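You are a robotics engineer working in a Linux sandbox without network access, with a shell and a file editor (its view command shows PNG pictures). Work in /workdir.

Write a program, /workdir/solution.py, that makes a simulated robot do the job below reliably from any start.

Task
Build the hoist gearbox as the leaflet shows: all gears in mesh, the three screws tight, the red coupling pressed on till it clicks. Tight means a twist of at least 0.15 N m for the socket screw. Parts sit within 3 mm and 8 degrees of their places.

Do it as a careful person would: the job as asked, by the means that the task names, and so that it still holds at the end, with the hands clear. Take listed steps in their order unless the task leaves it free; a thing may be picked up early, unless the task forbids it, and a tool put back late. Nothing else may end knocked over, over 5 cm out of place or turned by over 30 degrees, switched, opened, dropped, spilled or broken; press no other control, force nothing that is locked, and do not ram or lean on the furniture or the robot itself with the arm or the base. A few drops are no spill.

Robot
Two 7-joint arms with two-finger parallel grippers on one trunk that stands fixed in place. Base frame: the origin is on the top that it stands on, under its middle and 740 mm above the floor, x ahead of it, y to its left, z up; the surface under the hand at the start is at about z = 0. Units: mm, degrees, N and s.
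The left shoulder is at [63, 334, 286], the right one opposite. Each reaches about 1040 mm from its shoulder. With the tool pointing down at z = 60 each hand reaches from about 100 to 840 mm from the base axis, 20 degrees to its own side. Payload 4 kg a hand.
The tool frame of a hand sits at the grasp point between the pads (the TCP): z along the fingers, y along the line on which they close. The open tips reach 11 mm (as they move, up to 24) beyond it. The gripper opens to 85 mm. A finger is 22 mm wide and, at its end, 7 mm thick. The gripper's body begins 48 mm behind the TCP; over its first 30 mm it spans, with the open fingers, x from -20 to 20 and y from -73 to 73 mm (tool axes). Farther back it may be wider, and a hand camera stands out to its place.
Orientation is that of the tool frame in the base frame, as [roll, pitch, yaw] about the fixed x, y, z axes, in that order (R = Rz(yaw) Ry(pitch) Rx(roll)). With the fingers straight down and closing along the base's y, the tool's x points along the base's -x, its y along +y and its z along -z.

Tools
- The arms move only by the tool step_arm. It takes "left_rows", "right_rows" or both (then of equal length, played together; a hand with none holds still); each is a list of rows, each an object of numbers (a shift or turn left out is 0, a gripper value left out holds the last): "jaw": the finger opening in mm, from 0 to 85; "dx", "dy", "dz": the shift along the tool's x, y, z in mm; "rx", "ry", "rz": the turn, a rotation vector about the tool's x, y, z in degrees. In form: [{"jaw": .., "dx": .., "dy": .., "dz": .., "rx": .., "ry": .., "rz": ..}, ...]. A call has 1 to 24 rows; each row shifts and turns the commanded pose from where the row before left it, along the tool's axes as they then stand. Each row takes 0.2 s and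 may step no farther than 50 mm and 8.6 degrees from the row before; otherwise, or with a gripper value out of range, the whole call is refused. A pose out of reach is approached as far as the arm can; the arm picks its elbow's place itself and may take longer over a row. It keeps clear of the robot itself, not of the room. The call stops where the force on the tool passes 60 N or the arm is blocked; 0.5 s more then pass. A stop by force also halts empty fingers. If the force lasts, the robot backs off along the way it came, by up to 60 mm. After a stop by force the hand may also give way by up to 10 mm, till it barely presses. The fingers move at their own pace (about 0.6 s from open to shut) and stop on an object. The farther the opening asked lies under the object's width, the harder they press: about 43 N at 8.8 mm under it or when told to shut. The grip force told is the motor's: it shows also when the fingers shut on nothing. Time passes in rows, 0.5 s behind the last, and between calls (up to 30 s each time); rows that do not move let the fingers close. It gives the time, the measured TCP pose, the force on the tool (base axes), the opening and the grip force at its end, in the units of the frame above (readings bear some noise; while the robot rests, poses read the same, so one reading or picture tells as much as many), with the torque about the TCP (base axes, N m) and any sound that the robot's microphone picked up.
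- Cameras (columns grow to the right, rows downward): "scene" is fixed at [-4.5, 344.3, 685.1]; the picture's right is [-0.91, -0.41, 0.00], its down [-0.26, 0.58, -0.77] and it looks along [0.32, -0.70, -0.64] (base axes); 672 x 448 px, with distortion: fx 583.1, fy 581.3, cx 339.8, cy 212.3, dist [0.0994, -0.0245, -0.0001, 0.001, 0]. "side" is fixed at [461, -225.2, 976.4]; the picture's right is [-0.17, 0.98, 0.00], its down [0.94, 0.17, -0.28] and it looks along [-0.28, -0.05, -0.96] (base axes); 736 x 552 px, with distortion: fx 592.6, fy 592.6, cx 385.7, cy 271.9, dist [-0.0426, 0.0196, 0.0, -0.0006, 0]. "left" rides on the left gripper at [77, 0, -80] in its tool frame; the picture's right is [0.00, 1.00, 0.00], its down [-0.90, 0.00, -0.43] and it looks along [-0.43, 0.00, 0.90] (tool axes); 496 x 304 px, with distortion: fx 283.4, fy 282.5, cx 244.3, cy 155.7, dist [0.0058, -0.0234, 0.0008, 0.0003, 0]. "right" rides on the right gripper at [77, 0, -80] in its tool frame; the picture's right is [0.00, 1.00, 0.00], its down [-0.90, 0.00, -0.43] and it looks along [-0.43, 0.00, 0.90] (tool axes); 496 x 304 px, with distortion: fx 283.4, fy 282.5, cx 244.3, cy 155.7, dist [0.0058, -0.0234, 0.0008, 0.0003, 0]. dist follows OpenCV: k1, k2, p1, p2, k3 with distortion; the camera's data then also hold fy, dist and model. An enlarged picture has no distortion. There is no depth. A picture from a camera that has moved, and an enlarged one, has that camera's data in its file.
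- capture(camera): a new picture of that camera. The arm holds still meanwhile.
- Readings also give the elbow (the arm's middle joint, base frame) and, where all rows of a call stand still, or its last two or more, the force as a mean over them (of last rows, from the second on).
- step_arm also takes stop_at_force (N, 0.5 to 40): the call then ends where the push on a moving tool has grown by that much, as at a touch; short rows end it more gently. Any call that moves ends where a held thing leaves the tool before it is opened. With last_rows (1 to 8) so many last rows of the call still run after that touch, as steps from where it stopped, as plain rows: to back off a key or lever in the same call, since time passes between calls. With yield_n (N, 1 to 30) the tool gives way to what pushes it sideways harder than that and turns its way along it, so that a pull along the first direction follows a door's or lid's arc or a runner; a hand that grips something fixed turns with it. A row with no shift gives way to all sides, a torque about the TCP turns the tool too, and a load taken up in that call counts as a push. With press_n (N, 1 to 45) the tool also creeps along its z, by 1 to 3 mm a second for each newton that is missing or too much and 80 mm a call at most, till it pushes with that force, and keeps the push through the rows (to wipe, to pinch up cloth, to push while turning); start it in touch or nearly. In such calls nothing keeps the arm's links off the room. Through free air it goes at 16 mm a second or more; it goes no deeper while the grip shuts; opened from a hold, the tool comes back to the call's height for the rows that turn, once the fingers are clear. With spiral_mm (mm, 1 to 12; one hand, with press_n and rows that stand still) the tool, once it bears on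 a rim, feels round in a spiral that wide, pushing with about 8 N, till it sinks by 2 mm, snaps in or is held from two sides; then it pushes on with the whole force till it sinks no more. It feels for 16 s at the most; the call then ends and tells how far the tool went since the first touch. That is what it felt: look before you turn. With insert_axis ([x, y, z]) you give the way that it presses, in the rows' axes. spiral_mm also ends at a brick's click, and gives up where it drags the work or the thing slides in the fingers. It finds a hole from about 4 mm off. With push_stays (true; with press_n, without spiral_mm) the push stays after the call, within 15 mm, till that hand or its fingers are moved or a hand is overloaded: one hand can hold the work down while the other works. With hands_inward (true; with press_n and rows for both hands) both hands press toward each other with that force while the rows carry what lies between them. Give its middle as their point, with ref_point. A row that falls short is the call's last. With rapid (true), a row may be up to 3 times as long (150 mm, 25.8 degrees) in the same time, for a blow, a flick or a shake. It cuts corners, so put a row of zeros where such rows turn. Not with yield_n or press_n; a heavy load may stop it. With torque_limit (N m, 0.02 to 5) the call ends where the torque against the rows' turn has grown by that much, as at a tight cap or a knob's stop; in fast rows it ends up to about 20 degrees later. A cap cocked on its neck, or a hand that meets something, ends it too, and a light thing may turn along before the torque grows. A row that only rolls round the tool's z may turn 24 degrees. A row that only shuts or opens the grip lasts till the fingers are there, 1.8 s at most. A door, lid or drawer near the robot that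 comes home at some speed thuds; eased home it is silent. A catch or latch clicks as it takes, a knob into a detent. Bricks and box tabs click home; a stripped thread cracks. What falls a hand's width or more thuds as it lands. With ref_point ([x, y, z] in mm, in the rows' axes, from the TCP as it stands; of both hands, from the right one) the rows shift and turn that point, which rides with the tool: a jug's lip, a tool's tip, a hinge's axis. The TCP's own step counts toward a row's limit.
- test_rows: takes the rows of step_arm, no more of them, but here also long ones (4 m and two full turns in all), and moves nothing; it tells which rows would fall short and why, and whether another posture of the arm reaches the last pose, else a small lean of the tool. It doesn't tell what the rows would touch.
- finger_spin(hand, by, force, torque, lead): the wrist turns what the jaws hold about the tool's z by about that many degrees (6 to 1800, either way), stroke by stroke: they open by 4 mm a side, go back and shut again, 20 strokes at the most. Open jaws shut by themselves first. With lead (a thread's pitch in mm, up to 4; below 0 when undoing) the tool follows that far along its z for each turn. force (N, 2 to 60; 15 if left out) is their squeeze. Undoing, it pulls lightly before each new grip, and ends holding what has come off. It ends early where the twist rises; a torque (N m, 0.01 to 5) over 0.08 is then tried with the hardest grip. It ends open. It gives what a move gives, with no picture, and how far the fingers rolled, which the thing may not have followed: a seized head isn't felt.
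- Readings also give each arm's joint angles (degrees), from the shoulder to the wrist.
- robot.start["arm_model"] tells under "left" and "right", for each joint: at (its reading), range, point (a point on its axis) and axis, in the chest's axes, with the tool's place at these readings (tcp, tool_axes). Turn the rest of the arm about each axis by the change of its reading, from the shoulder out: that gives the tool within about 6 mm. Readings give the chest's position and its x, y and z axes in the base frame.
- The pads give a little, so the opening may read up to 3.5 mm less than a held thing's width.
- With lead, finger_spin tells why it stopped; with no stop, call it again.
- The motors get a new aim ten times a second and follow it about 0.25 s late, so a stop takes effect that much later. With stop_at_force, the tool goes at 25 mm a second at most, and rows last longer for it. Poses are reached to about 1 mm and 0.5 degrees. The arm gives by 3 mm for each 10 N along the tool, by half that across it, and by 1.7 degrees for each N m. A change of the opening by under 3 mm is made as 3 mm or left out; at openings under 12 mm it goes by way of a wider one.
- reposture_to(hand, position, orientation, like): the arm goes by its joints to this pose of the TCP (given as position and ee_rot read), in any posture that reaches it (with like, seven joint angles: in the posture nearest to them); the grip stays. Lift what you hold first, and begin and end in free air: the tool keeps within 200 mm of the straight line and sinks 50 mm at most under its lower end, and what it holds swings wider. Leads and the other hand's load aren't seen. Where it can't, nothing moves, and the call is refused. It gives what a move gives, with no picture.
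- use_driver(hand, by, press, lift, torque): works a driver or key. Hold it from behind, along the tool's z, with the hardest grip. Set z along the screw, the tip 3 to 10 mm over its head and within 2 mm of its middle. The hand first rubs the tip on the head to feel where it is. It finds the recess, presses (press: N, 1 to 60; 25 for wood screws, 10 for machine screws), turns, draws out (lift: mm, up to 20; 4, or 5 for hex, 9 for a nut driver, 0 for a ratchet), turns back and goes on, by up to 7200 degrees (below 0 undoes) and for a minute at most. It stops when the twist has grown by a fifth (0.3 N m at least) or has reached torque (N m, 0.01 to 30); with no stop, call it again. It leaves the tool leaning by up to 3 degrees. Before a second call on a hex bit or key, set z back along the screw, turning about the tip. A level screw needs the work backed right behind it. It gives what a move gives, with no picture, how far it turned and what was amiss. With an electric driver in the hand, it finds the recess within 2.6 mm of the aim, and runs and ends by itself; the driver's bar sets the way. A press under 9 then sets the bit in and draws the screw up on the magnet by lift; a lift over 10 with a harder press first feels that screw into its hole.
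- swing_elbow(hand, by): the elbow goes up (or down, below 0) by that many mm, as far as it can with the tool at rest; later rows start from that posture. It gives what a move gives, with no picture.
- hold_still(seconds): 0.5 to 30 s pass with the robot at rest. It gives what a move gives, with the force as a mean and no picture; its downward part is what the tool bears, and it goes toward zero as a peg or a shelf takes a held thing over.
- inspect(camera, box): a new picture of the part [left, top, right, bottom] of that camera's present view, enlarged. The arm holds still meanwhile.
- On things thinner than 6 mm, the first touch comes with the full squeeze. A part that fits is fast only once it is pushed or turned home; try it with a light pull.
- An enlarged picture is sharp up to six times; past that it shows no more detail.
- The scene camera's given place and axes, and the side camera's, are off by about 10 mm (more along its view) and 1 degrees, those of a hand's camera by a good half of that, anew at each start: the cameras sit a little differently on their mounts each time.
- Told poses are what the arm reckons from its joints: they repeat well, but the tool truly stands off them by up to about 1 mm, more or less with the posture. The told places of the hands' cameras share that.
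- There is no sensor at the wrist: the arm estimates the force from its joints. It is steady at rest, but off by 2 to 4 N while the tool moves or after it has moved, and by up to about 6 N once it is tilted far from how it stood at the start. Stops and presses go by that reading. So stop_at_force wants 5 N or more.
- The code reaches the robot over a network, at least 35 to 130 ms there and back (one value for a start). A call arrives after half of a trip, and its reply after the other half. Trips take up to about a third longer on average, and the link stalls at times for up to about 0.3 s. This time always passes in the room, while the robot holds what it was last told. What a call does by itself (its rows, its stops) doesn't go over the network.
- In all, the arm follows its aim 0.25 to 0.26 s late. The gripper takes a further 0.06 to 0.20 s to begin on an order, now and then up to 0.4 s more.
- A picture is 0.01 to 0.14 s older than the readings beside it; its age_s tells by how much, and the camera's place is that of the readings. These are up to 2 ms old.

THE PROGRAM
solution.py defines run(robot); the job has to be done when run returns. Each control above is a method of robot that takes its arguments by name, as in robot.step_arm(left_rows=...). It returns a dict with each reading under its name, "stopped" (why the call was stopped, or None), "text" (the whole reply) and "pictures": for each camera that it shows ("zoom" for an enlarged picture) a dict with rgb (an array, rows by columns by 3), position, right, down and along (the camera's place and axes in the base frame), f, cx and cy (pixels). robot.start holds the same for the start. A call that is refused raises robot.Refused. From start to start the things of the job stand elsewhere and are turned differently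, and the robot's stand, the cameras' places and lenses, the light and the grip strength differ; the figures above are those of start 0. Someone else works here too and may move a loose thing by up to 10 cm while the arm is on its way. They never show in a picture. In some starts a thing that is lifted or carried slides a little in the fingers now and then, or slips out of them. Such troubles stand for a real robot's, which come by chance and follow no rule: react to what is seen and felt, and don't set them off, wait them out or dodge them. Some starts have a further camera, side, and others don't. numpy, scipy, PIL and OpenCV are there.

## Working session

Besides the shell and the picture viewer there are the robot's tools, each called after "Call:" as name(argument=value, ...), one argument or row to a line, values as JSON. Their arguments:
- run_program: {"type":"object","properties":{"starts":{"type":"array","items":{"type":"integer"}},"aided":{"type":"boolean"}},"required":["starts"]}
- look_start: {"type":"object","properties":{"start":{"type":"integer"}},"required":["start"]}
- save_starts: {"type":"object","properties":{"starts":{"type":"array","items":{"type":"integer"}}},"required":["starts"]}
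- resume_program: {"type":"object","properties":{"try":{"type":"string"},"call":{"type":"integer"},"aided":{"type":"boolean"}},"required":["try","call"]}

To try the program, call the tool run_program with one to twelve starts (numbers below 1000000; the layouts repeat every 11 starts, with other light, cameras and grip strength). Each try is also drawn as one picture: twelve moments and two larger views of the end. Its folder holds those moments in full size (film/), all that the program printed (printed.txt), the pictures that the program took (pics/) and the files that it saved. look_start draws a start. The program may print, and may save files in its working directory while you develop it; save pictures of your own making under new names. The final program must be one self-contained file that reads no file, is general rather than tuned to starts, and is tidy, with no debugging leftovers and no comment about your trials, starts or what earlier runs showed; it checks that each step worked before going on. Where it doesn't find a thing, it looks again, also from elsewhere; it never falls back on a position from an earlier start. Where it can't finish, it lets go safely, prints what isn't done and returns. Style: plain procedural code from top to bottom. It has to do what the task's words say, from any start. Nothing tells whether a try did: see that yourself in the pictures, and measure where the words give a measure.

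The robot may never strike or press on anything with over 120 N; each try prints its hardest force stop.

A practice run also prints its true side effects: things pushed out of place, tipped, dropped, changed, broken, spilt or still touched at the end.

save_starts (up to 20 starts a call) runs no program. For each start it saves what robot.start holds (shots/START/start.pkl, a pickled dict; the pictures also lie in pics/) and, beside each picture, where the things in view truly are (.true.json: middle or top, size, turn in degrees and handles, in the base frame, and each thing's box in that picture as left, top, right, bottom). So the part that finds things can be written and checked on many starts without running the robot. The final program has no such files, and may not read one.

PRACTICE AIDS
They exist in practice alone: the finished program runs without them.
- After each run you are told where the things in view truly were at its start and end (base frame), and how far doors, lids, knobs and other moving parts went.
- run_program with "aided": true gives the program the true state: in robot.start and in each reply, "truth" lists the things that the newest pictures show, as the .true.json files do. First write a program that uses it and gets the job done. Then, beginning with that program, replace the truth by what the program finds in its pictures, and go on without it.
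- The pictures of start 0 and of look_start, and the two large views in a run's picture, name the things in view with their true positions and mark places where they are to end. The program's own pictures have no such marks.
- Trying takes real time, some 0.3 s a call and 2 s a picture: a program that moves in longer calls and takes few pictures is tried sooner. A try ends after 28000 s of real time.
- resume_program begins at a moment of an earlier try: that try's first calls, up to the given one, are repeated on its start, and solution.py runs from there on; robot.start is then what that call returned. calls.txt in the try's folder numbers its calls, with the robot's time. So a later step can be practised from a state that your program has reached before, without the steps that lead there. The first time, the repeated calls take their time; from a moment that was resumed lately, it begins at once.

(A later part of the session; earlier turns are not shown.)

```bash
cd /workdir && cat src/c_vision.py
```

```text
# ---------------------------------------------------------------- seeing
# A view is an enlarged picture of the hand camera with its corrected place (eye) and axes.

def place_camera(view):
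    view['eye'] = view['told_eye'] + view['told_axes'] @ S['mount'][:3]
    view['axes'] = view['told_axes'] @ turn(S['mount'][3:])


def project(view, points):
    d = (points - view['eye']) @ view['axes']
    return d[..., :2] / np.maximum(d[..., 2:], 1.0) * view['f'] + view['centre']


def pixels_per_mm(view, p):
    return view['f'] / max((p - view['eye']) @ view['axes'][:, 2], 50.0)


def sample(image, uv):
    uv = np.clip(uv, -9000, 9000).astype(np.float32)
    return cv2.remap(image, uv[..., 0], uv[..., 1], cv2.INTER_LINEAR)


def look(robot, point=None, radius=None):
    """A view of the ball round the point, or else of all that the hand camera sees."""
    p, R = tool()
    lens = S['lens']
    size = np.array(lens['size'], float)
    box = np.r_[0, 0, size]
    if point is not None:
        wide = dict(lens, told_eye=p + R @ lens['offset'], told_axes=R @ lens['axes'])
        place_camera(wide)
        half = size * np.clip(radius * pixels_per_mm(wide, point) / size[1], 1 / 12, 1 / 2)
        middle = np.clip(project(wide, point), half, size - half)
        box = np.r_[middle - half, middle + half]
    picture = robot.inspect(camera='right', box=[int(round(b)) for b in box])['pictures']['zoom']
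    view = dict(rgb=np.asarray(picture['rgb']), f=picture['f'], centre=np.array([picture['cx'], picture['cy']]),
                told_eye=np.array(picture['position'], float), told_axes=camera_axes(picture),
                tool=(p, R), opening=S['reading']['right_opening'])
    prepare(view)
    return view


def camera_axes(picture):
    return Rotation.from_matrix(np.stack([picture['right'], picture['down'], picture['along']], 1)).as_matrix()


def prepare(view):
    """Adds the corrected camera, the picture's gradients and the mask of what the fingers leave free."""
    place_camera(view)
    view['image'] = np.sqrt(view['rgb'].astype(np.float32) / 255 + 0.01)
    view['gradient'] = np.dstack(gradients(view['image'], max(0.8, view['f'] / 1000)))
    free = np.ones(view['rgb'].shape[:2], np.uint8)
    (p, R), half, tip = view['tool'], view['opening'] / 2, finger_tip(view['opening'])
    for sign, (thick, low, high) in itertools.product((-1, 1), ((8, 0.5, -38), (14, -12, -38), (40, -34, -55))):
        corners = np.array(list(itertools.product((-11.5, 11.5), (sign * half, sign * (half + thick)),
                                                  (tip + low, tip + high))))
        cv2.fillConvexPoly(free, cv2.convexHull(project(view, corners @ R.T + p).round().astype(np.int32)), 0)
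    view['free'] = cv2.erode(free, np.ones((5, 5)), borderValue=0).astype(np.float32)


def gradients(image, blur):
    smooth = cv2.GaussianBlur(image, (0, 0), blur)
    return cv2.Sobel(smooth, -1, 1, 0) / 8, cv2.Sobel(smooth, -1, 0, 1) / 8


def visible_edges(view, shape, p, R):
    """The shape's outline in the base frame, with its cylinders' side lines and without what they hide."""
    p, R = joined((p, R), body_of(shape))
    eye = R.T @ (view['eye'] - p)
    outline, spacing = [shape['edges']], 0.7 if on_side(shape) else 3
    for radius, low, high in shape['rounds']:
        if flat(eye) > 1.5 * radius and high - low > 7:
            for sign in (-1, 1):
                foot = radius * heading(bearing(eye) + sign * np.degrees(np.arccos(radius / flat(eye))))
                outline.append(line(foot + low * UP, foot + high * UP, int(3 + (high - low) / spacing)))
    outline = np.vstack(outline)
    rays = eye - outline[:, :3]
    shown = np.ones(len(outline), bool)
    for radius, low, high in shape['rounds']:
        limits = np.sort((np.array([[low + 0.05], [high - 0.05]]) - outline[:, 2]) / rays[:, 2], 0).clip(0, 1)
        nearest = np.clip(-(outline[:, :2] * rays[:, :2]).sum(1) / flat(rays) ** 2, *limits)
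        shown &= (limits[1] <= limits[0]) | (flat(outline[:, :3] + nearest[:, None] * rays) > radius - 0.1)
    return moved(outline[shown], p, R)


def scan(view, outline, p, R, span, res, yaws):
    """Scores the outline (part frame) at each yaw, shifted in steps of res up to span in the part's own plane.
    Its points are gathered, along their lines of sight, in as few levels as that span allows."""
    eye = R.T @ (view['eye'] - p)
    layers = np.unique(np.round(outline[:, 2] / (res * max(2, eye[2] / span))), return_inverse=True)[1]
    levels = np.bincount(layers, outline[:, 2]) / np.bincount(layers)
    turned = np.array([moved(outline, 0, yawed(yaw)) for yaw in yaws])
    slopes = (turned[..., :2] - eye[:2]) / (turned[..., 2:3] - eye[2])
    cells = np.round((turned[..., :2] + slopes * (levels[layers] - outline[:, 2])[:, None]) / res).astype(int)
    tangents = turned[..., 3:5] - slopes * turned[..., 5:]
    tx, ty = np.moveaxis(tangents, -1, 0) * flat(outline[:, 3:]) / (flat(tangents) + 1e-6)
    pad = np.abs(cells).max() + 2
    half = int(span / res) + pad
    size = (2 * half + 1,) * 2
    image = cv2.GaussianBlur(view['image'], (0, 0), max(0.1, 0.4 * res * pixels_per_mm(view, p)))
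    lens = np.array([[view['f'], 0, view['centre'][0]], [0, view['f'], view['centre'][1]], [0, 0, 1]])
    scores = np.zeros((len(yaws), *size), np.float32)
    for layer, level in enumerate(levels):
        corner = p + R @ [-half * res, -half * res, level] - view['eye']
        plane = lens @ view['axes'].T @ np.stack([R[:, 0] * res, R[:, 1] * res, corner], 1)
        warped, free = (cv2.warpPerspective(im, plane, size, flags=cv2.INTER_LINEAR | cv2.WARP_INVERSE_MAP)
                        for im in (image, view['free']))
        gx, gy = gradients(warped, 0.6)
        weight = cv2.erode(free, np.ones((3, 3))) / ((gx * gx + gy * gy).sum(2) + 0.02 ** 2)
        for field, wanted in ((gx * gx - gy * gy, ty * ty - tx * tx), (2 * gx * gy, -2 * tx * ty)):
            field = field.sum(2) * weight
            for score, cell, values in zip(scores, cells[:, layers == layer] + pad, wanted[:, layers == layer]):
                kernel = np.zeros((2 * pad + 1,) * 2, np.float32)
                np.add.at(kernel, (cell[:, 1], cell[:, 0]), values)
                score += cv2.filter2D(field, -1, kernel, borderType=cv2.BORDER_CONSTANT)
    return scores[:, pad:-pad, pad:-pad] / len(outline)


def search(view, outline, p, R, span, res, yaws, count=1, apart=10.0):
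    """The best few poses of a scan, each as (score, position, axes)."""
    scores = scan(view, outline, p, R, span, res, yaws)
    best, middle = scores.max(0), scores.shape[1] // 2
    found = []
    for _ in range(count):
        row, column = np.unravel_index(best.argmax(), best.shape)
        found.append((best[row, column], p + R @ [(column - middle) * res, (row - middle) * res, 0],
                      R @ yawed(yaws[scores[:, row, column].argmax()])))
        cv2.circle(best, (int(column), int(row)), int(apart / res), -1, -1)
    return found


def match(view, outline, reach):
    """Looks across each outline point, up to reach mm, for an edge that runs along it.
    Gives which points are in view, how strong an edge each has, where that is, and the way across it."""
    uv = project(view, outline[:, :3])
    along = project(view, outline[:, :3] + 0.1 * outline[:, 3:]) - uv
    normal = along[:, ::-1] * [1, -1] / (np.linalg.norm(along, axis=1, keepdims=True) + 1e-9)
    limit = max(1.2, reach * pixels_per_mm(view, outline[:, :3].mean(0)))
    offsets = np.linspace(-limit, limit, 25)
    g = sample(view['gradient'], uv[:, None] + offsets[:, None] * normal[:, None])
    across = np.linalg.norm(g[..., :3] * normal[:, :1, None] + g[..., 3:] * normal[:, 1:, None], axis=2)
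    peaks = (across[:, 1:-1] >= across[:, :-2]) & (across[:, 1:-1] > across[:, 2:])
    peaks &= across[:, 1:-1] > np.maximum(0.008, 0.88 * np.linalg.norm(g, axis=2)[:, 1:-1])
    merit = peaks * np.sqrt(across[:, 1:-1]) * np.exp(-(offsets[1:-1] / limit) ** 2)
    shown = sample(view['free'], uv[None])[0] > 0.5
    return shown, shown * merit.max(1), uv + offsets[1:-1][merit.argmax(1), None] * normal, normal


def misfit(view, points, targets, normals):
    """The points' distances in pixels from their edges, and how these change with the points."""
    uv = project(view, points)
    depth = (points - view['eye']) @ view['axes'][:, 2:]
    slope = np.c_[normals * view['f'], -(normals * (uv - view['centre'])).sum(1)] / depth
    return ((uv - targets) * normals).sum(1), slope @ view['axes'].T


def robust_step(errors, jacobian, drift, slack, width):
    """A Gauss-Newton step with outliers weighted down; slack says how far each unknown may drift."""
    weights = 1 / (1 + (errors / width) ** 2)
    stiffness = 1 / (np.asarray(slack, float) + 1e-4) ** 2
    return -np.linalg.solve((jacobian.T * weights) @ jacobian + np.diag(stiffness),
                            jacobian.T @ (weights * errors) + stiffness * drift)


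def fit(views, shape, p, R, slack, reaches=(1.2, 0.7, 0.45, 0.3)):
    """Refines a pose on the views' edges; slack is for shifts along and turns about the base axes."""
    p0, R0, slack = p, R, np.multiply(slack, [1, 1, 1, 1, 1, shape['pitch'] > 0])
    for reach in reaches:
        pairs = []
        for view in views:
            outline = visible_edges(view, shape, p, R)
            _, strength, targets, normals = match(view, outline, reach)
            hit = strength > 0
            pairs.append((view, (outline[hit, :3] - p) @ R, targets[hit], normals[hit]))
        width = max(0.5, 0.4 * reach * pixels_per_mm(views[0], p))
        for _ in range(4):
            errors, jacobian = [], []
            for view, points, targets, normals in pairs:
                error, slope = misfit(view, points @ R.T + p, targets, normals)
                errors.append(error)
                jacobian.append(np.c_[slope, np.radians(np.cross(points @ R.T, slope))])
            step = robust_step(np.concatenate(errors), np.vstack(jacobian), np.r_[p - p0, turn_of(R @ R0.T)],
                               slack, width)
            p, R = p + step[:3], turn(step[3:]) @ R
    return agreement(views, shape, p, R), p, R


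def agreement(views, shape, p, R, least=0.5):
    """The share of the shape's edges that the views bear out; it is low too if less than the least share shows."""
    hits = shown = total = 0
    for view in views:
        outline = visible_edges(view, shape, p, R)
        in_view, strength, _, _ = match(view, outline, 0.25)
        hits, shown, total = hits + (strength > 0).sum(), shown + in_view.sum(), total + len(outline)
    return hits / max(shown, least * total)


def sharpest(view, shape, poses, slack, reaches):
    """The fits from these poses, first those that lie on the strongest edges."""
    def sharpness(found):
        return np.minimum(match(view, visible_edges(view, shape, *found[1:]), 0.25)[1] ** 2, 0.06).mean()

    return sorted((fit([view], shape, p, R, slack, reaches) for p, R in poses), key=sharpness, reverse=True)


def ranked(found):
    return sorted(found, key=lambda item: -item[0])


def yaws_of(shape, res, sway=180.0):
    if not shape['pitch']:
        return [0.0]
    half = min(shape['pitch'] / 2, sway)
    count = int(np.ceil(np.radians(2 * half) * extent(shape) / (1.5 * res)))
    return np.linspace(-half, half, count, endpoint=False)


def locate(view, shape, p, R, span, slack=(9, 9, 0.3, 0, 0, 9), shifts=(0,), sway=180.0):
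    """Finds a shape within span and sway of a pose, which may also be off by one of the shifts. Gives the agreement
    and the pose. A part on its side is also tried a little aside, since the gleam along it passes for an edge."""
    res = max(0.3, 1.1 / pixels_per_mm(view, p), shape['radius'] / 70)
    outline = moved(visible_edges(view, shape, p, R), -p @ R, R.T)
    _, p, R = ranked(search(view, outline, p + shift, R, span, res, yaws_of(shape, res, sway))[0] for shift in shifts)[0]
    reaches = np.array([2, 1.3, 1, 0.6]) * max(res, 0.45)
    asides = np.arange(-6, 7, 1.5) if on_side(shape) else [0]
    return sharpest(view, shape, [(p + aside * R[:, 1], R) for aside in asides], slack, reaches)[0]


def along_sight(p, distances):
    """Shifts along the hand camera's line of sight to the point."""
    sight = p - tool()[0] - tool()[1] @ S['lens']['offset']
    return np.outer(distances, sight / np.linalg.norm(sight))


def tones(rgb, view):
    """The logarithms of red by green, of green by blue, and of green by the view's middling green."""
    red, green, blue = np.moveaxis(rgb + 2.0, -1, 0)
    return np.log(np.stack([red / green, green / blue, green / np.median(view['rgb'][..., 1])], -1))


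def in_tone(shape, tone):
    return np.all((tone > shape['tone'][0]) & (tone < shape['tone'][1]), -1)


def tone_fits(view, shape, p, R):
    """Whether a part at this pose would be in plain view, and the picture has its colour there."""
    p, R = joined((p, R), body_of(shape))
    uv = project(view, circles(shape['skin'])[:, :3] @ R.T + p)[None]
    shown = sample(view['free'], uv)[0] > 0.5
    return shown.mean() > 0.7 and in_tone(shape, tones(np.median(sample(view['rgb'], uv)[0][shown], 0), view))


def sightings(view, shape, middle, span):
    """Poses, with the shape's middle near this one, that the edges in a view from above suggest."""
    R = Rotation.align_vectors([view['eye'] - middle], [UP])[0].as_matrix()
    outline = moved(visible_edges(view, shape, middle - shape['height'] / 2 * R[:, 2], R), -middle @ R, R.T)
    res = max(0.6, shape['radius'] / 50)
    found = search(view, outline, middle, R, span, res, yaws_of(shape, 1.5 * res), 2 + int(span / 12), shape['radius'] / 2)
    return [(score, p - shape['height'] / 2 * UP, yawed(bearing(R[:, 0]))) for score, p, R in found]
```

```bash
cd /workdir && cat src/d_survey.py
```

```text
# ---------------------------------------------------------------- finding the things

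LOOSE = (9, 9, 5, 3, 3, 9)  # the slack in fitting a part that may lie anyhow


def get_ready(robot):
    S.clear()
    S.update(reading=robot.start, mount=np.zeros(6), parts=[], held=None, clicked=False, stale=False,
             tries=0, dice=np.random.default_rng(0))
    S['shoulder'] = np.array(robot.start['arm_model']['right']['point'][0]) * [1, 1, 0] + robot.start['chest position']
    S['aim'] = p, R = tool()
    S['lost'] = p
    picture = robot.start['pictures']['right']
    S['lens'] = dict(f=picture['f'], centre=np.array([picture['cx'], picture['cy']]), size=picture['rgb'].shape[1::-1],
                     offset=R.T @ (picture['position'] - p), axes=R.T @ camera_axes(picture))
    park_left_arm(robot)
    mind_elbow(robot, -1)


def lookouts(shift=0):
    """Poses from which the hand camera sees the table round the right arm."""
    return [(beside_base(radius, around + shift, z), hand_axes(around + shift, lean))
            for radius, z, lean, arounds in ((360, 240, 12, (-45, -5, 35, 70)), (190, 190, 0, (95, 45, -10, -65)))
            for around in arounds]


def hints(view, shape, heights):
    """Poses in a wide view at which the shape may stand at one of the heights, the likeliest first."""
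    outline = np.vstack([shape['edges'], LIP]) if shape is KINDS['housing'] else shape['edges']
    ray, res, found = view['axes'][:, 2], max(1.0, shape['radius'] / 35), []
    for z in heights:
        found += search(view, outline, view['eye'] + ray * (z - view['eye'][2]) / ray[2], LEVEL, 0.8 * view['eye'][2],
                        res, yaws_of(shape, 1.5 * res), 8 if shape['radius'] < 25 else 2, shape['radius'])
    return [(p, R) for score, p, R in ranked(found) if score > shape['hint'] and tone_fits(view, shape, p, R)]


def close_look(robot, shape, p, span):
    return look(robot, p + shape['height'] / 2 * UP, max(extent(shape), 0.55 * shape['height']) + span + 4)


def examine(robot, shape, p, R, span, **options):
    """Takes a close look for the shape near the pose. Gives its pose and the view, or None."""
    view = close_look(robot, shape, p, span)
    share, p, R = locate(view, shape, p, R, span, **options)
    note('examine', name(shape), view['n'], share, p, bearing(R[:, 0]), tone_fits(view, shape, p, R))  #dbg
    return (p, R, view) if share > shape['proof'] else None


def find_housing(robot):
    shape = KINDS['housing']
    for pose in lookouts()[1:] + lookouts(-18):
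        travel(robot, *pose, 85)
        for (p, R), yaw in itertools.product(hints(look(robot), shape, (-14, 0, 14))[:2], (0, 60)):
            seen = examine(robot, shape, p, yawed(yaw) @ R, 15, slack=(9, 9, 9, 1, 1, 9), sway=8,
                           shifts=along_sight(p, (-18, -6, 6, 18)))
            if seen:
                S['housing'] = dict(kind='housing', shape=shape, p=seen[0] * [1, 1, 0], R=yawed(bearing(seen[1][:, 0])),
                                    home=True)
                S['parts'].append(S['housing'])
                return
    raise Failed('the housing was not found')


def calibrate(robot):
    """Corrects the hand camera's place, and the housing's, from views of the housing from several sides."""
    housing, views, marks = S['housing'], [], []
    keys = np.array([(x, y, top) for x, y, _, _, top in KINDS['housing']['solids'] if top > 22])

    def errors(x):
        S['mount'] = x[:6]
        points = keys @ (yawed(x[8]) @ housing['R']).T + housing['p'] + [x[6], x[7], 0]
        rows = [x[:6] / [30, 30, 30, 4, 4, 4]]
        for view, mark in zip(views, marks):
            place_camera(view)
            rows.append((project(view, points) - mark).ravel() / pixels_per_mm(view, housing['p']))
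        return np.concatenate(rows)

    for twist, lean, distance, aside in ((0, 0, 150, 0), (0, 0, 110, 45), (100, 0, 110, 0), (50, -25, 120, 0),
                                         (-50, 15, 110, 0), (-100, 0, 110, 0), (0, 0, 110, -45), (0, 0, 90, 0)):
        middle = housing['p'] + BOSS_TOP * UP
        R = hand_axes(azimuth(middle) + twist, lean)
        travel(robot, middle - distance * R[:, 2] + aside * R[:, 1], R)
        view = look(robot, middle, 100)
        share, p, R = locate(view, KINDS['housing'], housing['p'], housing['R'], 25, (9, 9, 9, 1, 1, 9),
                             along_sight(middle, (-4, 0, 4) if views else range(-20, 21, 4)), 4.5)
        if share > KINDS['housing']['proof']:
            views.append(view)
            marks.append(project(view, keys @ R.T + p))
            x = least_squares(errors, np.r_[S['mount'], 0, 0, 0], loss='soft_l1', f_scale=0.5).x
            misses = errors(x)[6:]
            housing.update(p=housing['p'] + [x[6], x[7], 0], R=yawed(x[8]) @ housing['R'])
    if len(views) < 5 or np.median(np.abs(misses)) > 0.6:
        raise Failed('the hand camera could not be calibrated on the housing')
    note('calibrated', len(views), S['mount'], housing['p'], bearing(housing['R'][:, 0]), np.sqrt((misses ** 2).mean()))  #dbg


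def parts_of(kind, home=None):
    return [part for part in S['parts'] if part['kind'] == kind and home in (None, part['home'])]


def missing_kinds():
    return [kind for kind, shape in KINDS.items() if len(parts_of(kind)) < shape.get('count', 0)]


def middle_of(shape, p, R):
    return p + R[:, 2] * shape['height'] / 2


def is_new(view, kind, shape, p, R):
    """Whether a part at this pose would be neither inside a known thing nor in line with a known part of its kind."""
    middle = middle_of(shape, p, R)
    sight = unit(middle - view['eye'])
    core = np.vstack([circle((inner + outer) / 2, 0.6 * top, (x, y, 0)) for x, y, inner, outer, top in shape['solids']])
    apart = [np.linalg.norm(np.cross(middle_of(part['shape'], *pose_of(part)) - middle, sight)) for part in parts_of(kind)]
    return (kind in missing_kinds() and min(apart, default=np.inf) > KINDS[kind]['radius'] + 5
            and clearances(moved(core, p, R)[:, :3], solids()).min() > -2)


def look_round(robot, view):
    """Adds the missing parts that the wide view, taken from where the hand is, shows standing upright."""
    for kind in missing_kinds():
        shape = KINDS[kind]
        for p, R in hints(view, shape, [RACK if kind == 'screw' else 0]):
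            if is_new(view, kind, shape, p, R):
                seen = examine(robot, shape, p, R, 5, sway=max(8, 400 / shape['radius']))
                if seen and tone_fits(seen[2], shape, *seen[:2]):
                    S['parts'].append(dict(kind=kind, shape=shape, p=seen[0], R=seen[1], home=False))


def blobs(view, shape):
    """The middles of the patches in a wide view that have the shape's colour and size and are no known thing."""
    tone = tones(cv2.GaussianBlur(view['rgb'], (0, 0), 0.7), view)
    free = (view['free'] > 0.5).astype(np.uint8)
    for x, y, _, outer, top in solids():
        hull = np.vstack([circle(outer + 1.5, z, (x, y, 0))[:, :3] for z in (0, min(top, 150))])
        cv2.fillConvexPoly(free, cv2.convexHull(project(view, hull).clip(-9000, 9000).astype(np.int32)), 0)
    uv = project(view, np.array([(x, y, 0) for x, y in S['table']])).clip(-9000, 9000).astype(np.int32)
    table = tone[free & cv2.fillConvexPoly(np.zeros_like(free), uv, 1) > 0]
    if len(table) < 3000:
        return
    mask = free & in_tone(shape, tone) & (flat(tone - np.median(table, 0)) > 0.22)
    _, _, stats, centres = cv2.connectedComponentsWithStats(cv2.morphologyEx(mask, cv2.MORPH_CLOSE, np.ones((3, 3))))
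    for area, centre in zip(stats[1:, cv2.CC_STAT_AREA], centres[1:]):
        ray = view['axes'] @ np.r_[centre - view['centre'], view['f']]
        middle = view['eye'] + ray * (10 - view['eye'][2]) / ray[2]
        size = area / pixels_per_mm(view, middle) ** 2 / (2 * shape['radius'] * shape['height'])
        if 0.25 < size < 4 and off_table(middle) < 130 and flat(middle) > 90 and middle[0] < S['far edge'] + 25:
            yield middle


def viewpoints(middle, lean):
    """Poses of the hand over this point, or as near to that as the arm's column lets it come; the lowest first."""
    over = beside_base(max(170, flat(middle - S['shoulder'])), azimuth(middle), middle[2])
    poses = [(over + z * UP, hand_axes(azimuth(middle) + twist, lean))
             for z in range(120, 330, 30) for twist in np.roll((0, -80, 80, -40, 40), S['tries'])]
    return [(p, R) for p, R in poses if in_reach(p, R) and hand_clearance(hand_points(85, 85) @ R.T + p, solids()) > 5]


def leaning(shape, p, R, lean):
    """The pose with the same middle that leans by this turn."""
    return p + shape['height'] / 2 * (R[:, 2] - turn(lean) @ R[:, 2]), turn(lean) @ R


def fits_standing(view, shape, p, R):
    """Fits of a shape that may lean this way or that near the pose."""
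    for angle, step in ((0, 360), (15, 60), (30, 30), (45, 24)):
        for way in range(0, 360, step):
            _, *pose = locate(view, shape, *leaning(shape, p, R, angle * heading(way)), 6, LOOSE, sway=30)
            share, *pose = fit([view], shape, *pose, LOOSE)
            yield share, *pose
            if share > shape['proof'] + 0.3 and tilt(pose[1]) < 8:
                return


def fits_lying(view, shape, p, R):
    """Fits of a shape on its side, along or across the pose. That is first varied sideways, and then lengthwise."""
    for axes in (R, yawed(90) @ R):
        across = ((p + aside * axes[:, 1], yawed(yaw) @ axes) for aside in range(-12, 13, 2) for yaw in np.linspace(-9, 9, 5))
        for _, q, Q in sharpest(view, shape, across, LOOSE, (1.5, 0.9, 0.5))[:2]:
            along = (leaning(shape, q + ahead * Q[:, 0], Q, lean * Q[:, 1])
                     for ahead in range(-6, 7, 2) for lean in range(-30, 31, 15))
            yield sharpest(view, shape, along, LOOSE, (1.5, 0.9, 0.5, 0.3))[0]


def best_guesses(view, kind, middle, span):
    """The poses and shapes that a part of this kind may have near the middle, each with its agreement, the best first.
    A face that leans towards the line of sight looks much like one that leans away, so both are given."""
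    sight, guesses = unit(middle - view['eye']), []
    for shape in [KINDS[kind], *TOPPLED.get(kind, [])]:
        found = [seen for shift in (-24, -12, 0, 12) for seen in sightings(view, shape, middle + shift * sight, span)]
        found = [seen for seen in found if tone_fits(view, shape, *seen[1:]) and is_new(view, kind, shape, *seen[1:])]
        for _, p, R in ranked(found)[:3]:
            guesses += [(*seen, shape) for seen in (fits_lying if on_side(shape) else fits_standing)(view, shape, p, R)]
    guesses = ranked(guesses)
    guesses = [guess for i, guess in enumerate(guesses) if not any(
        shape is guess[3] and np.linalg.norm(np.cross(p - guess[1], sight)) < 3 and np.abs(R - guess[2]).max() < 0.2
        for _, p, R, shape in guesses[:i])][:6]
    for _, p, R, shape in guesses[:3]:
        top = p + shape['height'] * R[:, 2]
        sight = unit(top - view['eye'])
        R = (LEVEL - 2 * np.outer(sight, sight)) @ R * [1, 1, -1]
        if not on_side(shape):
            guesses.append((*fit([view], shape, top - shape['height'] * R[:, 2], R, LOOSE), shape))
    return ranked(guesses)


def guesses_from_above(robot, kind, middle, span):
    """Goes over the middle and looks for a part that may lie anyhow within span. Gives the view and the best guesses."""
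    poses = [pose for pose in viewpoints(middle, 10) if pose[0][2] > middle[2] + 110 + 1.3 * span]
    if not poses:
        return None, []
    mind_elbow(robot)
    travel(robot, *poses[0], 85)
    view = look(robot, middle, max(extent(KINDS[kind]), 0.6 * KINDS[kind]['height']) + span)
    guesses = best_guesses(view, kind, middle, span)
    note('identify', kind, view['n'], middle, [(name(g[3]), round(float(g[0]), 2), round(tilt(g[2]))) for g in guesses[:4]])  #dbg
    return view, guesses if guesses and guesses[0][0] > 0.35 else []


def identify(robot, kind, middle):
    """Measures a part near the middle from two sides. Gives how well the views bear it out, and the part; or None."""
    first, guesses = guesses_from_above(robot, kind, middle, 22)
    if not guesses:
        return None
    _, p, R, shape = guesses[0]
    middle = middle_of(shape, p, R)
    shunned = unit(middle - first['eye']) + 0.5 * R[:, 2] * [1, 1, 0]
    travel(robot, *min(viewpoints(middle, 0) or [S['aim']], key=lambda pose: pose[0][2] / 1000
                       + unit(middle - pose[0] - pose[1] @ S['lens']['offset']) @ shunned), 85)
    second = close_look(robot, shape, p, 12)
    share, p, R, shape = ranked(triangulate(first, second, guess[3], *guess[1:3]) for guess in guesses)[0]
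    note('measured', name(shape), second['n'], share, p, bearing(R[:, 0]), tilt(R))  #dbg
    if tilt(R) < min(5, 60 / shape['radius']):
        R = yawed(bearing(R[:, 0]))
    part = dict(kind=kind, shape=shape, p=p, R=R, home=False)
    return (share, part) if share > shape['proof'] and is_new(second, kind, shape, p, R) else None


def unrolled(shape, p, R):
    """The pose of a part on its side, turned about the part's own axis so that the frame's y is level."""
    foot, axes = joined((p, R), shape['body'])
    level = unit(np.cross(UP, axes[:, 2]))
    return joined((foot, np.stack([np.cross(level, axes[:, 2]), level, axes[:, 2]], 1)), inverse(shape['body']))


def triangulate(first, second, shape, p, R):
    """Corrects a pose from the first view by the second, and lays it on the table if that fits about as well.
    Gives the agreement of the worse view, the pose and the shape."""
    sight = unit(middle_of(shape, p, R) - first['eye'])
    _, p_seen, R = ranked(fit([second], shape, p + shift * sight, R, (2, 2, 2, 1, 1, 1), (2, 1.2, 0.7))
                          for shift in range(-24, 25, 3))[0]
    rays = np.stack([sight, unit(second['eye'] - middle_of(shape, p_seen, R))], 1)
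    p = p + sight * np.linalg.lstsq(rays, p_seen - p, rcond=None)[0][0]
    best = (0, p, R)
    for *shift, lean, yaw in [np.zeros(5), *S['dice'].normal(0, (1.5, 1.5, 3.5, 9, 2), (40, 5))]:
        pose = leaning(shape, best[1] + shift, best[2], lean * best[2][:, 1] + yaw * UP)
        best = ranked([best, fit([first, second], shape, *pose, (9, 9, 9, 5, 5, 9), (1.8, 1.1, 0.6))])[0]
    p, R = unrolled(shape, *best[1:]) if on_side(shape) else best[1:]
    share = min(fit([view], shape, p, R, (1, 1, 0.1, 0.2, 0.2, 0.2))[0] for view in (first, second))
    found = [(share + 0.05 * min(0, p[2]), p, R)]
    for level in (0, RACK) if shape is KINDS['screw'] else (0,):
        if abs(p[2] - level) < 5 and tilt(R) < 16:
            seen = [locate(view, shape, np.r_[p[:2], level], yawed(bearing(R[:, 0])), 3, sway=6) for view in (first, second)]
            found.append((min(seen[0][0], seen[1][0]) + 0.06 - (flat(seen[0][1] - seen[1][1]) > 2.5), *ranked(seen)[0][1:]))
    return *ranked(found)[0], shape


def suspects(robot, kind, views, shifted, lost):
    """Places where a missing part may be, those near the point where one was lost first.
    On other things it shows no patch of its own, so that point and the housing are searched by its outline."""
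    places = [(middle_of(part['shape'], *pose_of(part)), 0) for part in shifted if part['kind'] == kind]
    patches = [(middle, 0) for view in views for middle in blobs(view, KINDS[kind])]
    if lost is not None:
        over_housing = S['housing']['p'] + (50 if parts_of('cover', True) else 28) * UP
        patches += [(over_housing, 85)] + [(lost * [1, 1, 0] + 28 * UP, 60)] * bool(flat(lost - over_housing) > 50)
    centre = tool()[0] if lost is None else lost
    for middle, span in places + sorted(patches, key=lambda item: flat(item[0] - centre) + 5 * max(0, off_table(item[0]))
                                        + 30 * bool(item[1])):
        if kind in missing_kinds() and span:
            for _, p, R, shape in guesses_from_above(robot, kind, middle, span)[1][:5]:
                yield middle_of(shape, p, R)
        elif kind in missing_kinds():
            yield middle


def search_for(robot, kind, places, tried):
    """Adds the missing parts of this kind that lie at the places; a doubtful find only if there is no better one."""
    doubtful = []
    for middle in places:
        if kind in missing_kinds() and all(other != kind or flat(middle - p) > 15 for other, p in tried):
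            tried.append((kind, middle))
            with contextlib.suppress(Retry):
                found = identify(robot, kind, middle)
                if found and found[0] > 0.6:
                    S['parts'].append(found[1])
                elif found:
                    doubtful.append(found)
    if doubtful and kind in missing_kinds():
        S['parts'].append(ranked(doubtful)[0][1])


def survey(robot, before=None, lost=None):
    """Looks round until all parts are found. Those that are not as they were before, if that is given, or that don't
    stand upright on the table, are identified one by one."""
    views, tried = [], []
    for poses in ([S['aim'], *lookouts()[::-1]], lookouts(-18 + 6 * (S['tries'] % 5))):
        known = len(S['parts'])
        for p, R in poses:
            if missing_kinds():
                mind_elbow(robot)
                travel(robot, p, R, 85)
                views.append(look(robot))
                look_round(robot, views[-1])
        if before is None:
            mark_table()
        shifted = [part for part in S['parts'][known:] if before is not None and not any(
            old['shape'] is part['shape'] and np.linalg.norm(old['p'] - part['p']) < 2.5 for old in before)]
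        S['parts'] = [part for part in S['parts'] if not any(part is other for other in shifted)]
        for kind in missing_kinds():
            search_for(robot, kind, suspects(robot, kind, views, shifted, lost), tried)


def survey_again(robot):
    """Finds all loose parts anew, since one has been moved or has fallen."""
    p, before = tool()[0], [part for part in S['parts'] if not part['home']]
    if not missing_kinds():
        S['lost'] = p
    travel(robot, beside_base(max(170, flat(p - S['shoulder']) - 60), azimuth(p), 200), hand_axes(azimuth(p)), 85)
    S['parts'] = [part for part in S['parts'] if part['home']]
    survey(robot, before, S['lost'])
    S['stale'] = False


def mark_table():
    """Notes how far the table is sure to be bare, from where the parts stand."""
    points = np.vstack([part_points(part['shape']) @ part['R'].T + part['p'] for part in S['parts']])
    S['table'] = cv2.convexHull(points[:, :2].astype(np.float32))[:, 0]
    S['far edge'] = max(part['p'][0] + part['shape']['radius'] for part in S['parts'])


def off_table(p):
    """How far the point is outside the known part of the table; below 0 inside."""
    return -cv2.pointPolygonTest(S['table'], (float(p[0]), float(p[1])), True)
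```

```bash
cd /workdir && cat src/e_handle.py
```

```text
# ---------------------------------------------------------------- handling the parts

JAW_ROOM = 8.0  # how much wider than a part the jaws open
GIVE = 0.36  # mm that the arm gives for each N


def held_pose():
    return joined(tool(), S['held']['in hand'])


def tool_for(p, R):
    """The tool's pose that puts the held part at this pose."""
    return joined((p, R), inverse(S['held']['in hand']))


def best_pose(poses, part, room=JAW_ROOM, least=0.5, opening=None):
    """Of these tool poses the one that is in reach and has most room, with the least lean and twist; or None.
    After tries that went wrong, chance has a say, so that the same is not tried again and again."""
    opening = part['shape']['width'] if opening is None else opening
    hand, rings = hand_points(opening, opening + room), solids(part)
    best, best_merit = None, -np.inf
    for p, R in poses:
        cost = abs(twist_of(p, R)) / 60 + tilt(-R) / 5 + 10 * abs(R[2, 1]) + S['tries'] * S['dice'].random()
        if 6 - cost > best_merit and in_reach(p, R):
            gap = hand_clearance(hand @ R.T + p, rings)
            if gap > least and min(gap, 6) - cost > best_merit:
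                best, best_merit = (p, R), min(gap, 6) - cost
    return best


def grips(part, leans=(0,), shifts=((0, 0),)):
    """The tool poses in which the part can be gripped: gears on a tooth, the cover with two lugs in view.
    The shifts move the pads aside and up."""
    shape = part['shape']
    first, step = shape.get('sides', (0, 10))
    for lean, side, (x, y), (aside, up) in itertools.product(leans, np.arange(first, first + 359, step),
                                                             shape.get('aside', [(0, 0)]), shifts):
        slant = 11 * np.sin(np.radians(lean))
        height = min(up, shape.get('spare', up)) + abs(slant) + (3 if lean and shape['grip'] < 10 else shape['grip'])
        yield tips_at(part, yawed(side) @ [x + aside + 0.8 * slant, y, height], hand_axes(side, lean))


def tips_at(part, p, R):
    """The tool's pose that brings the finger tips to this pose in the part's frame."""
    return joined(pose_of(part), (p - finger_tip(part['shape']['width']) * R[:, 2], R))


def next_stance(shape):
    """The frame that a toppled part has once it is turned, in its present frame."""
    return joined(body_of(shape), inverse(body_of(shape['becomes'])))


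def pinches(part):
    """The grips for turning a toppled part: the wrist leans towards the side that is to come on top."""
    shape = part['shape']
    (x, z), lean = shape['pinch'], tilt(next_stance(shape)[1]) / 2 + 5
    poses = [tips_at(part, x * heading(yaw) + z * UP, hand_axes(yaw + 180, lean))
             for yaw in range(0, 360, shape['pitch'] or 10)]
    return [pose for pose in poses if abs(twist_of(*pose)) > 90]


def pick(robot, part, grip, room=JAW_ROOM):
    """Looks at the part once more, grips it and lifts it a little."""
    shape = part['shape']
    above = shape['height'] - shape['grip']
    travel(robot, grip[0] + (above + 24) * UP, grip[1], shape['width'] + room)
    seen = examine(robot, shape, *pose_of(part), 6, sway=12 if 'sides' in shape else 180)
    if not seen:
        raise Retry('it is no longer where it was')
    on_part = joined(inverse((part['p'], part['R'] if 'sides' in shape else seen[1])), grip)
    pose = part['p'], part['R'] = seen[:2]
    p, R = joined(pose, on_part)
    settle(robot, p + (above + 4) * UP, R, inverse(on_part)[0], 0.8)
    move(robot, S['aim'][0] + (p[2] - tool()[0][2]) * UP, step=5, stop_at_force=9)
    if tool()[0][2] > p[2] + 4:
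        rise(robot, above)
        raise Retry('the fingers met something')
    before = tool()  #dbg
    opening = set_jaws(robot, 0)
    note('grip', name(shape), 'lean', tilt(-R), 'twist', twist_of(p, R), 'off', (before[0] - p) @ R, (tool()[0] - p) @ R, opening)  #dbg
    if not shape['width'] - 4 < opening < shape['width'] + 1.5:
        set_jaws(robot, shape['width'] + room)
        rise(robot, above)
        raise Retry('the grip missed')
    offset, axes = joined(inverse(tool()), pose)
    offset[1] = inverse(on_part)[0][1]
    part['in hand'], part['from'], part['width'], S['held'] = (offset, axes), tool(), opening, part
    rise(robot, 12, 5)


def let_go(robot, room=JAW_ROOM):
    part, shape = S['held'], S['held']['shape']
    part['p'], part['R'] = held_pose()
    S['held'] = None
    set_jaws(robot, shape['width'] + room)
    rise(robot, shape['height'] - shape['grip'] + 24, 10)


def grip_holds(robot):
    """Measures how the held part sits in the fingers. Gives False if it has slid in them."""
    part, shape, (p, R) = S['held'], S['held']['shape'], held_pose()
    view = close_look(robot, shape, p, 3)
    _, p_seen, R_seen = locate(view, shape, p, R, 3, (9, 9, 0.02 if shape['radius'] < 10 else 0.2, 0.2, 0.2, 9), sway=12)
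    share = agreement([view], shape, p_seen, R_seen, 0.15)
    note('in hand', part['kind'], view['n'], share, (p_seen - p) @ tool()[1], turn_of(R_seen @ R.T) @ tool()[1])  #dbg
    if share < 0.52 or np.linalg.norm(p_seen - p) > 1.9:
        return False
    part['in hand'] = joined(inverse(tool()), (p_seen, R_seen))
    return True


def put_back(robot):
    """Returns the held part to where it stood, minding that it may hang lower in the fingers now."""
    part, shape, (p, R) = S['held'], S['held']['shape'], S['held']['from']
    slide = shape['height'] - shape['grip']
    part['in hand'] = joined(inverse(tool()), (held_pose()[0] - slide * UP, held_pose()[1]))
    travel(robot, p + (slide + 22) * UP, R)
    settle(robot, p + (slide + 16) * UP, R, np.zeros(3), 0.4)
    push(robot, slide + 17, 8)
    let_go(robot)


def push(robot, depth, force):
    """Goes down by the depth, or until the push has grown to the force, and eases off. Gives whether it was stopped."""
    if force > 40:
        rise(robot, -3 - GIVE * (force - 30), 2.5)
    stopped = move(robot, S['aim'][0] - depth * UP, step=2.5, stop_at_force=force if force <= 40 else 30)
    note('push', force, bool(stopped), held_pose()[0] if S['held'] else tool()[0], S['reading']['right_wrist_force'])  #dbg
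    if tool()[0][2] - S['aim'][0][2] > 1.5:
        rise(robot, tool()[0][2] - S['aim'][0][2] - 0.5)
    return bool(stopped)


def foot_height():
    return held_pose()[0][2]


def free_spots(part, nearest=270):
    """Places among the known things, no nearer to the arm's base than given; first the roomy, near and central ones."""
    spots = np.array([beside_base(radius, around, 0)
                      for radius in range(nearest, 380, 8) for around in np.arange(-90, 110, 1.5)])
    spots = spots[[off_table(spot) < 0 for spot in spots]]
    rings = solids(part)
    rings[:, 2], rings[:, 4] = 0, 300
    room = clearances(spots, rings) - part['shape']['radius']
    way = flat(spots - part['p']) + 2 * flat(spots[:, :2] - S['table'].mean(0))
    way += 250 * S['tries'] * np.sin(spots @ S['dice'].normal(0, 0.03, 3))
    return spots[np.argsort(0.02 * way - np.minimum(room, 30))[:len(spots) // 4:5]]


def turning_places(part):
    """Poses on the table at which the hand can turn this part, if it has toppled."""
    places = (dict(part, p=spot, R=yawed(yaw)) for spot in free_spots(part, 180) for yaw in range(0, 360, 10))
    roomy = (pose_of(place) for place in places if 'pinch' in part['shape'] and best_pose(pinches(place), part, least=3))
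    return list(itertools.islice(roomy, 200))


def set_down(robot):
    """Puts the held part on a free place of the table; a toppled one, if it can, so that it can be turned there."""
    part = S['held']
    choices = [[place] for place in turning_places(part)]
    choices += [[(spot, yawed(yaw)) for yaw in range(0, 360, 10)] for spot in [*free_spots(part), *free_spots(part, 180)]]
    for places in choices:
        pose = best_pose([tool_for(*place) for place in places], part, least=3)
        if pose:
            travel(robot, pose[0] + 25 * UP, pose[1])
            push(robot, foot_height() + 1.5, 8)
            if foot_height() > 3.5 and grip_holds(robot):
                raise Retry('something is in the way')
            let_go(robot)
            part['p'][2], part['R'] = 0, yawed(bearing(part['R'][:, 0]))
            return
    raise Retry('there is no free place on the table')


def turn_up(robot, part):
    """Gives a toppled part a quarter turn towards upright, if it lies so that the hand can do that."""
    grip = 'pinch' in part['shape'] and best_pose(pinches(part), part)
    if grip:
        part['R'] = yawed(side_of(grip[1]) + 180 - bearing(part['R'][:, 0])) @ part['R']
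        pick(robot, part, grip)
        rise(robot, 20, 10)
        part['in hand'], part['shape'] = joined(part['in hand'], next_stance(part['shape'])), part['shape']['becomes']
        set_down(robot)
    return bool(grip)


def move_out(robot, parts):
    """Moves one of these parts to a free place, with whatever grip there is room for.
    For a toppled part those grips come first in which it can be brought to a place for turning it."""
    leans = (0, -10, 10, -20, 20, -28, 28, -36, 36, -44, 44)
    for asides, ups, room in (([0], [0], JAW_ROOM), ([0, -6, 6], [0, 3], 5), ([0, -4, 4, -8.5, 8.5], [0, 6], 4)):
        for part in parts:
            poses = list(grips(part, leans, itertools.product(asides, ups)))
            shifts = [joined(place, inverse(pose_of(part))) for place in turning_places(part)[::7]]
            handy = [pose for pose in poses if sum(in_reach(*joined(shift, pose)) for shift in shifts) > len(shifts) / 4]
            grip = best_pose(handy, part, room) or best_pose(poses, part, room)
            if grip:
                pick(robot, part, grip, room)
                set_down(robot)
                return True
    return False


def shove(robot, part):
    """Pushes a part that leaves no room for a grip a little way towards more room, with shut fingers."""
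    outline, rings = part_points(part['shape']) @ part['R'].T + 4 * UP, solids(part)
    ways = [heading(angle) for angle in np.arange(0, 360, 15) + 15 * S['dice'].random()]
    rooms = [sum(clearances(part['p'] + outline + far * way, rings).min() for far in (4, 8, 12)) for way in ways]
    for _, way in ranked(zip(rooms, ways)):
        tips = part['p'] + ((outline @ way).min() - 13) * way
        axes = [hand_axes(bearing(way) + side, lean) for side in range(0, 360, 90) for lean in (0, -20, 20)]
        pose = best_pose([(tips + (4 + tilt(-R) / 5) * UP - finger_tip(0) * R[:, 2], R) for R in axes], None, 0, opening=0)
        if pose:
            travel(robot, *pose, 0)
            note('SHOVE', name(part['shape']), part['p'], bearing(way))  #dbg
            move(robot, pose[0] + 18 * way, step=2, stop_at_force=8)
            move(robot, *pose)
            return


def take(robot, kind):
    """Takes a loose part of this kind in an upright grip. One that has toppled, is tilted or stands too near the arm
    or another part is set right first. One that has fallen on the housing comes before the others."""
    if S['stale'] or kind in missing_kinds():
        survey_again(robot)
    if kind in missing_kinds():
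        raise Retry(f'a {kind} was not found')
    for _ in range(9):
        mind_elbow(robot)
        loose = sorted(parts_of(kind, False), key=lambda part: -flat(part['p'] - S['shoulder']) - 100 * part['p'][2])
        loose = [part for part in loose if flat(part['p'] - S['housing']['p']) < 100] or loose
        part = next((part for part in loose
                     if part['shape'] is KINDS[kind] and tilt(part['R']) < 5 and best_pose(grips(part), part)), None)
        if part:
            pick(robot, part, best_pose(grips(part), part))
            return part
        if not turn_up(robot, loose[0]) and not move_out(robot, loose[:1]):
            reach = loose[0]['shape']['radius'] + 40
            if not move_out(robot, [other for other in S['parts'] if not other['home'] and other['kind'] != 'screw'
                                    and flat(other['p'] - loose[0]['p']) < other['shape']['radius'] + reach]):
                shove(robot, loose[0])
                break
    raise Retry('there is no room to grip it')


def bring_over(robot, seat, yaws, entry, release):
    """Carries the held part over its seat, with its foot just above entry. release is its height when let go."""
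    part = S['held']
    pose = best_pose([tool_for(np.r_[seat[:2], release], yawed(yaw)) for yaw in yaws], part, 5, -1)
    if not pose:
        raise Failed('the hand has no room at its place')
    goal = np.r_[seat[:2], entry + 3], joined(pose, part['in hand'])[1]
    cross(robot, tool_for(*goal)[0] + 6 * UP, pose[1])
    if not grip_holds(robot):
        raise Retry('it has slid in the fingers')
    come_down(robot, tool_for(*goal)[0] + 6 * UP, pose[1])
    settle(robot, *tool_for(*goal), part['in hand'][0], 0.35)
    note('over', held_pose()[0] - goal[0], turn_of(held_pose()[1] @ goal[1].T))  #dbg
    return goal


def wiggle(robot, goal, size, twist, force):
    """Circles and twists the held part about its goal under a steady push."""
    p = np.r_[goal[0][:2], foot_height()]
    poses = [(p + size * heading(60 * i), yawed(twist * np.sin(i * np.pi / 4)) @ goal[1]) for i in range(15)]
    play(robot, [tool_for(*pose) for pose in poses + [(p, goal[1])]], press_n=force)
    note('wiggle', size, held_pose()[0], S['reading']['right_wrist_force'])  #dbg


def work_in(robot, goal, bite, release, twist, force):
    """Lowers the held part to release: gently, feeling for the way in, and with the force once it is below bite."""
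    push(robot, foot_height() - release + 0.6, 8)
    for size in (0.5, 1.0, 1.5, 2.0, 3.0):
        if foot_height() > bite:
            wiggle(robot, goal, size, size * twist, 7)
            push(robot, foot_height() - release + 0.6, 8)
    if release + 1.2 < foot_height() <= bite:
        push(robot, foot_height() - release + GIVE * force, force)
    return foot_height() <= bite


def height_over_seat(robot, part, seat):
    """Looks how far a part that was let go stands over its seat. Gives None if it is not there."""
    shape = part['shape']
    view = close_look(robot, shape, seat + 4 * UP, 6)
    _, p, R = locate(view, shape, seat, yawed(bearing(part['R'][:, 0])), 1.5, (9, 9, 0.3, 0, 0, 9),
                     np.outer(np.arange(0, 19, 2), UP), max(4, 260 / shape['radius']))
    ray = p + shape['edges'][:, 2].mean() * UP - view['eye']
    p = p + ray * ((seat - p)[:2] @ ray[:2]) / flat(ray) ** 2
    leans, slack = ((-2.5, 0, 2.5), 9) if part['kind'] == 'sun' else ((0,), 0.2)
    share, p, R = ranked(fit([view], shape, p, turn([x, y, 0]) @ R, (0.05, 0.05, 9, slack, slack, 9),
                             (1.8, 1.2, 0.7, 0.45, 0.3)[part['kind'] != 'sun':]) for x in leans for y in leans)[0]
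    note('seated', part['kind'], view['n'], share, p - seat, turn_of(R))  #dbg
    if share < shape['proof'] or flat(p - seat) > 2:
        return None
    part['p'], part['R'] = p, R
    return p[2] - seat[2]


def press_down(robot, part, seat, force):
    """Pushes on the part's top with the finger tips. Gives the height over its seat at which it then stands."""
    (opening, level), above = part['shape']['press'], part['p'][2] - seat[2]
    home = seat + (level + finger_tip(opening)) * UP
    pose = best_pose([(home, hand_axes(side)) for side in range(0, 360, 10)], part, 0, -1, opening)
    if not pose:
        raise Retry('the fingers have no room to press on it')
    travel(robot, home + (above + 12) * UP, pose[1], opening)
    settle(robot, home + (above + 3) * UP, pose[1], np.zeros(3), 0.7)
    push(robot, above + 4 + GIVE * min(force, 40), force)
    height = tool()[0][2] - home[2]
    note('pressed', part['kind'], height)  #dbg
    rise(robot, part['shape']['height'] - level + 25)
    part['p'] = seat + max(height, 0) * UP
    return height
```

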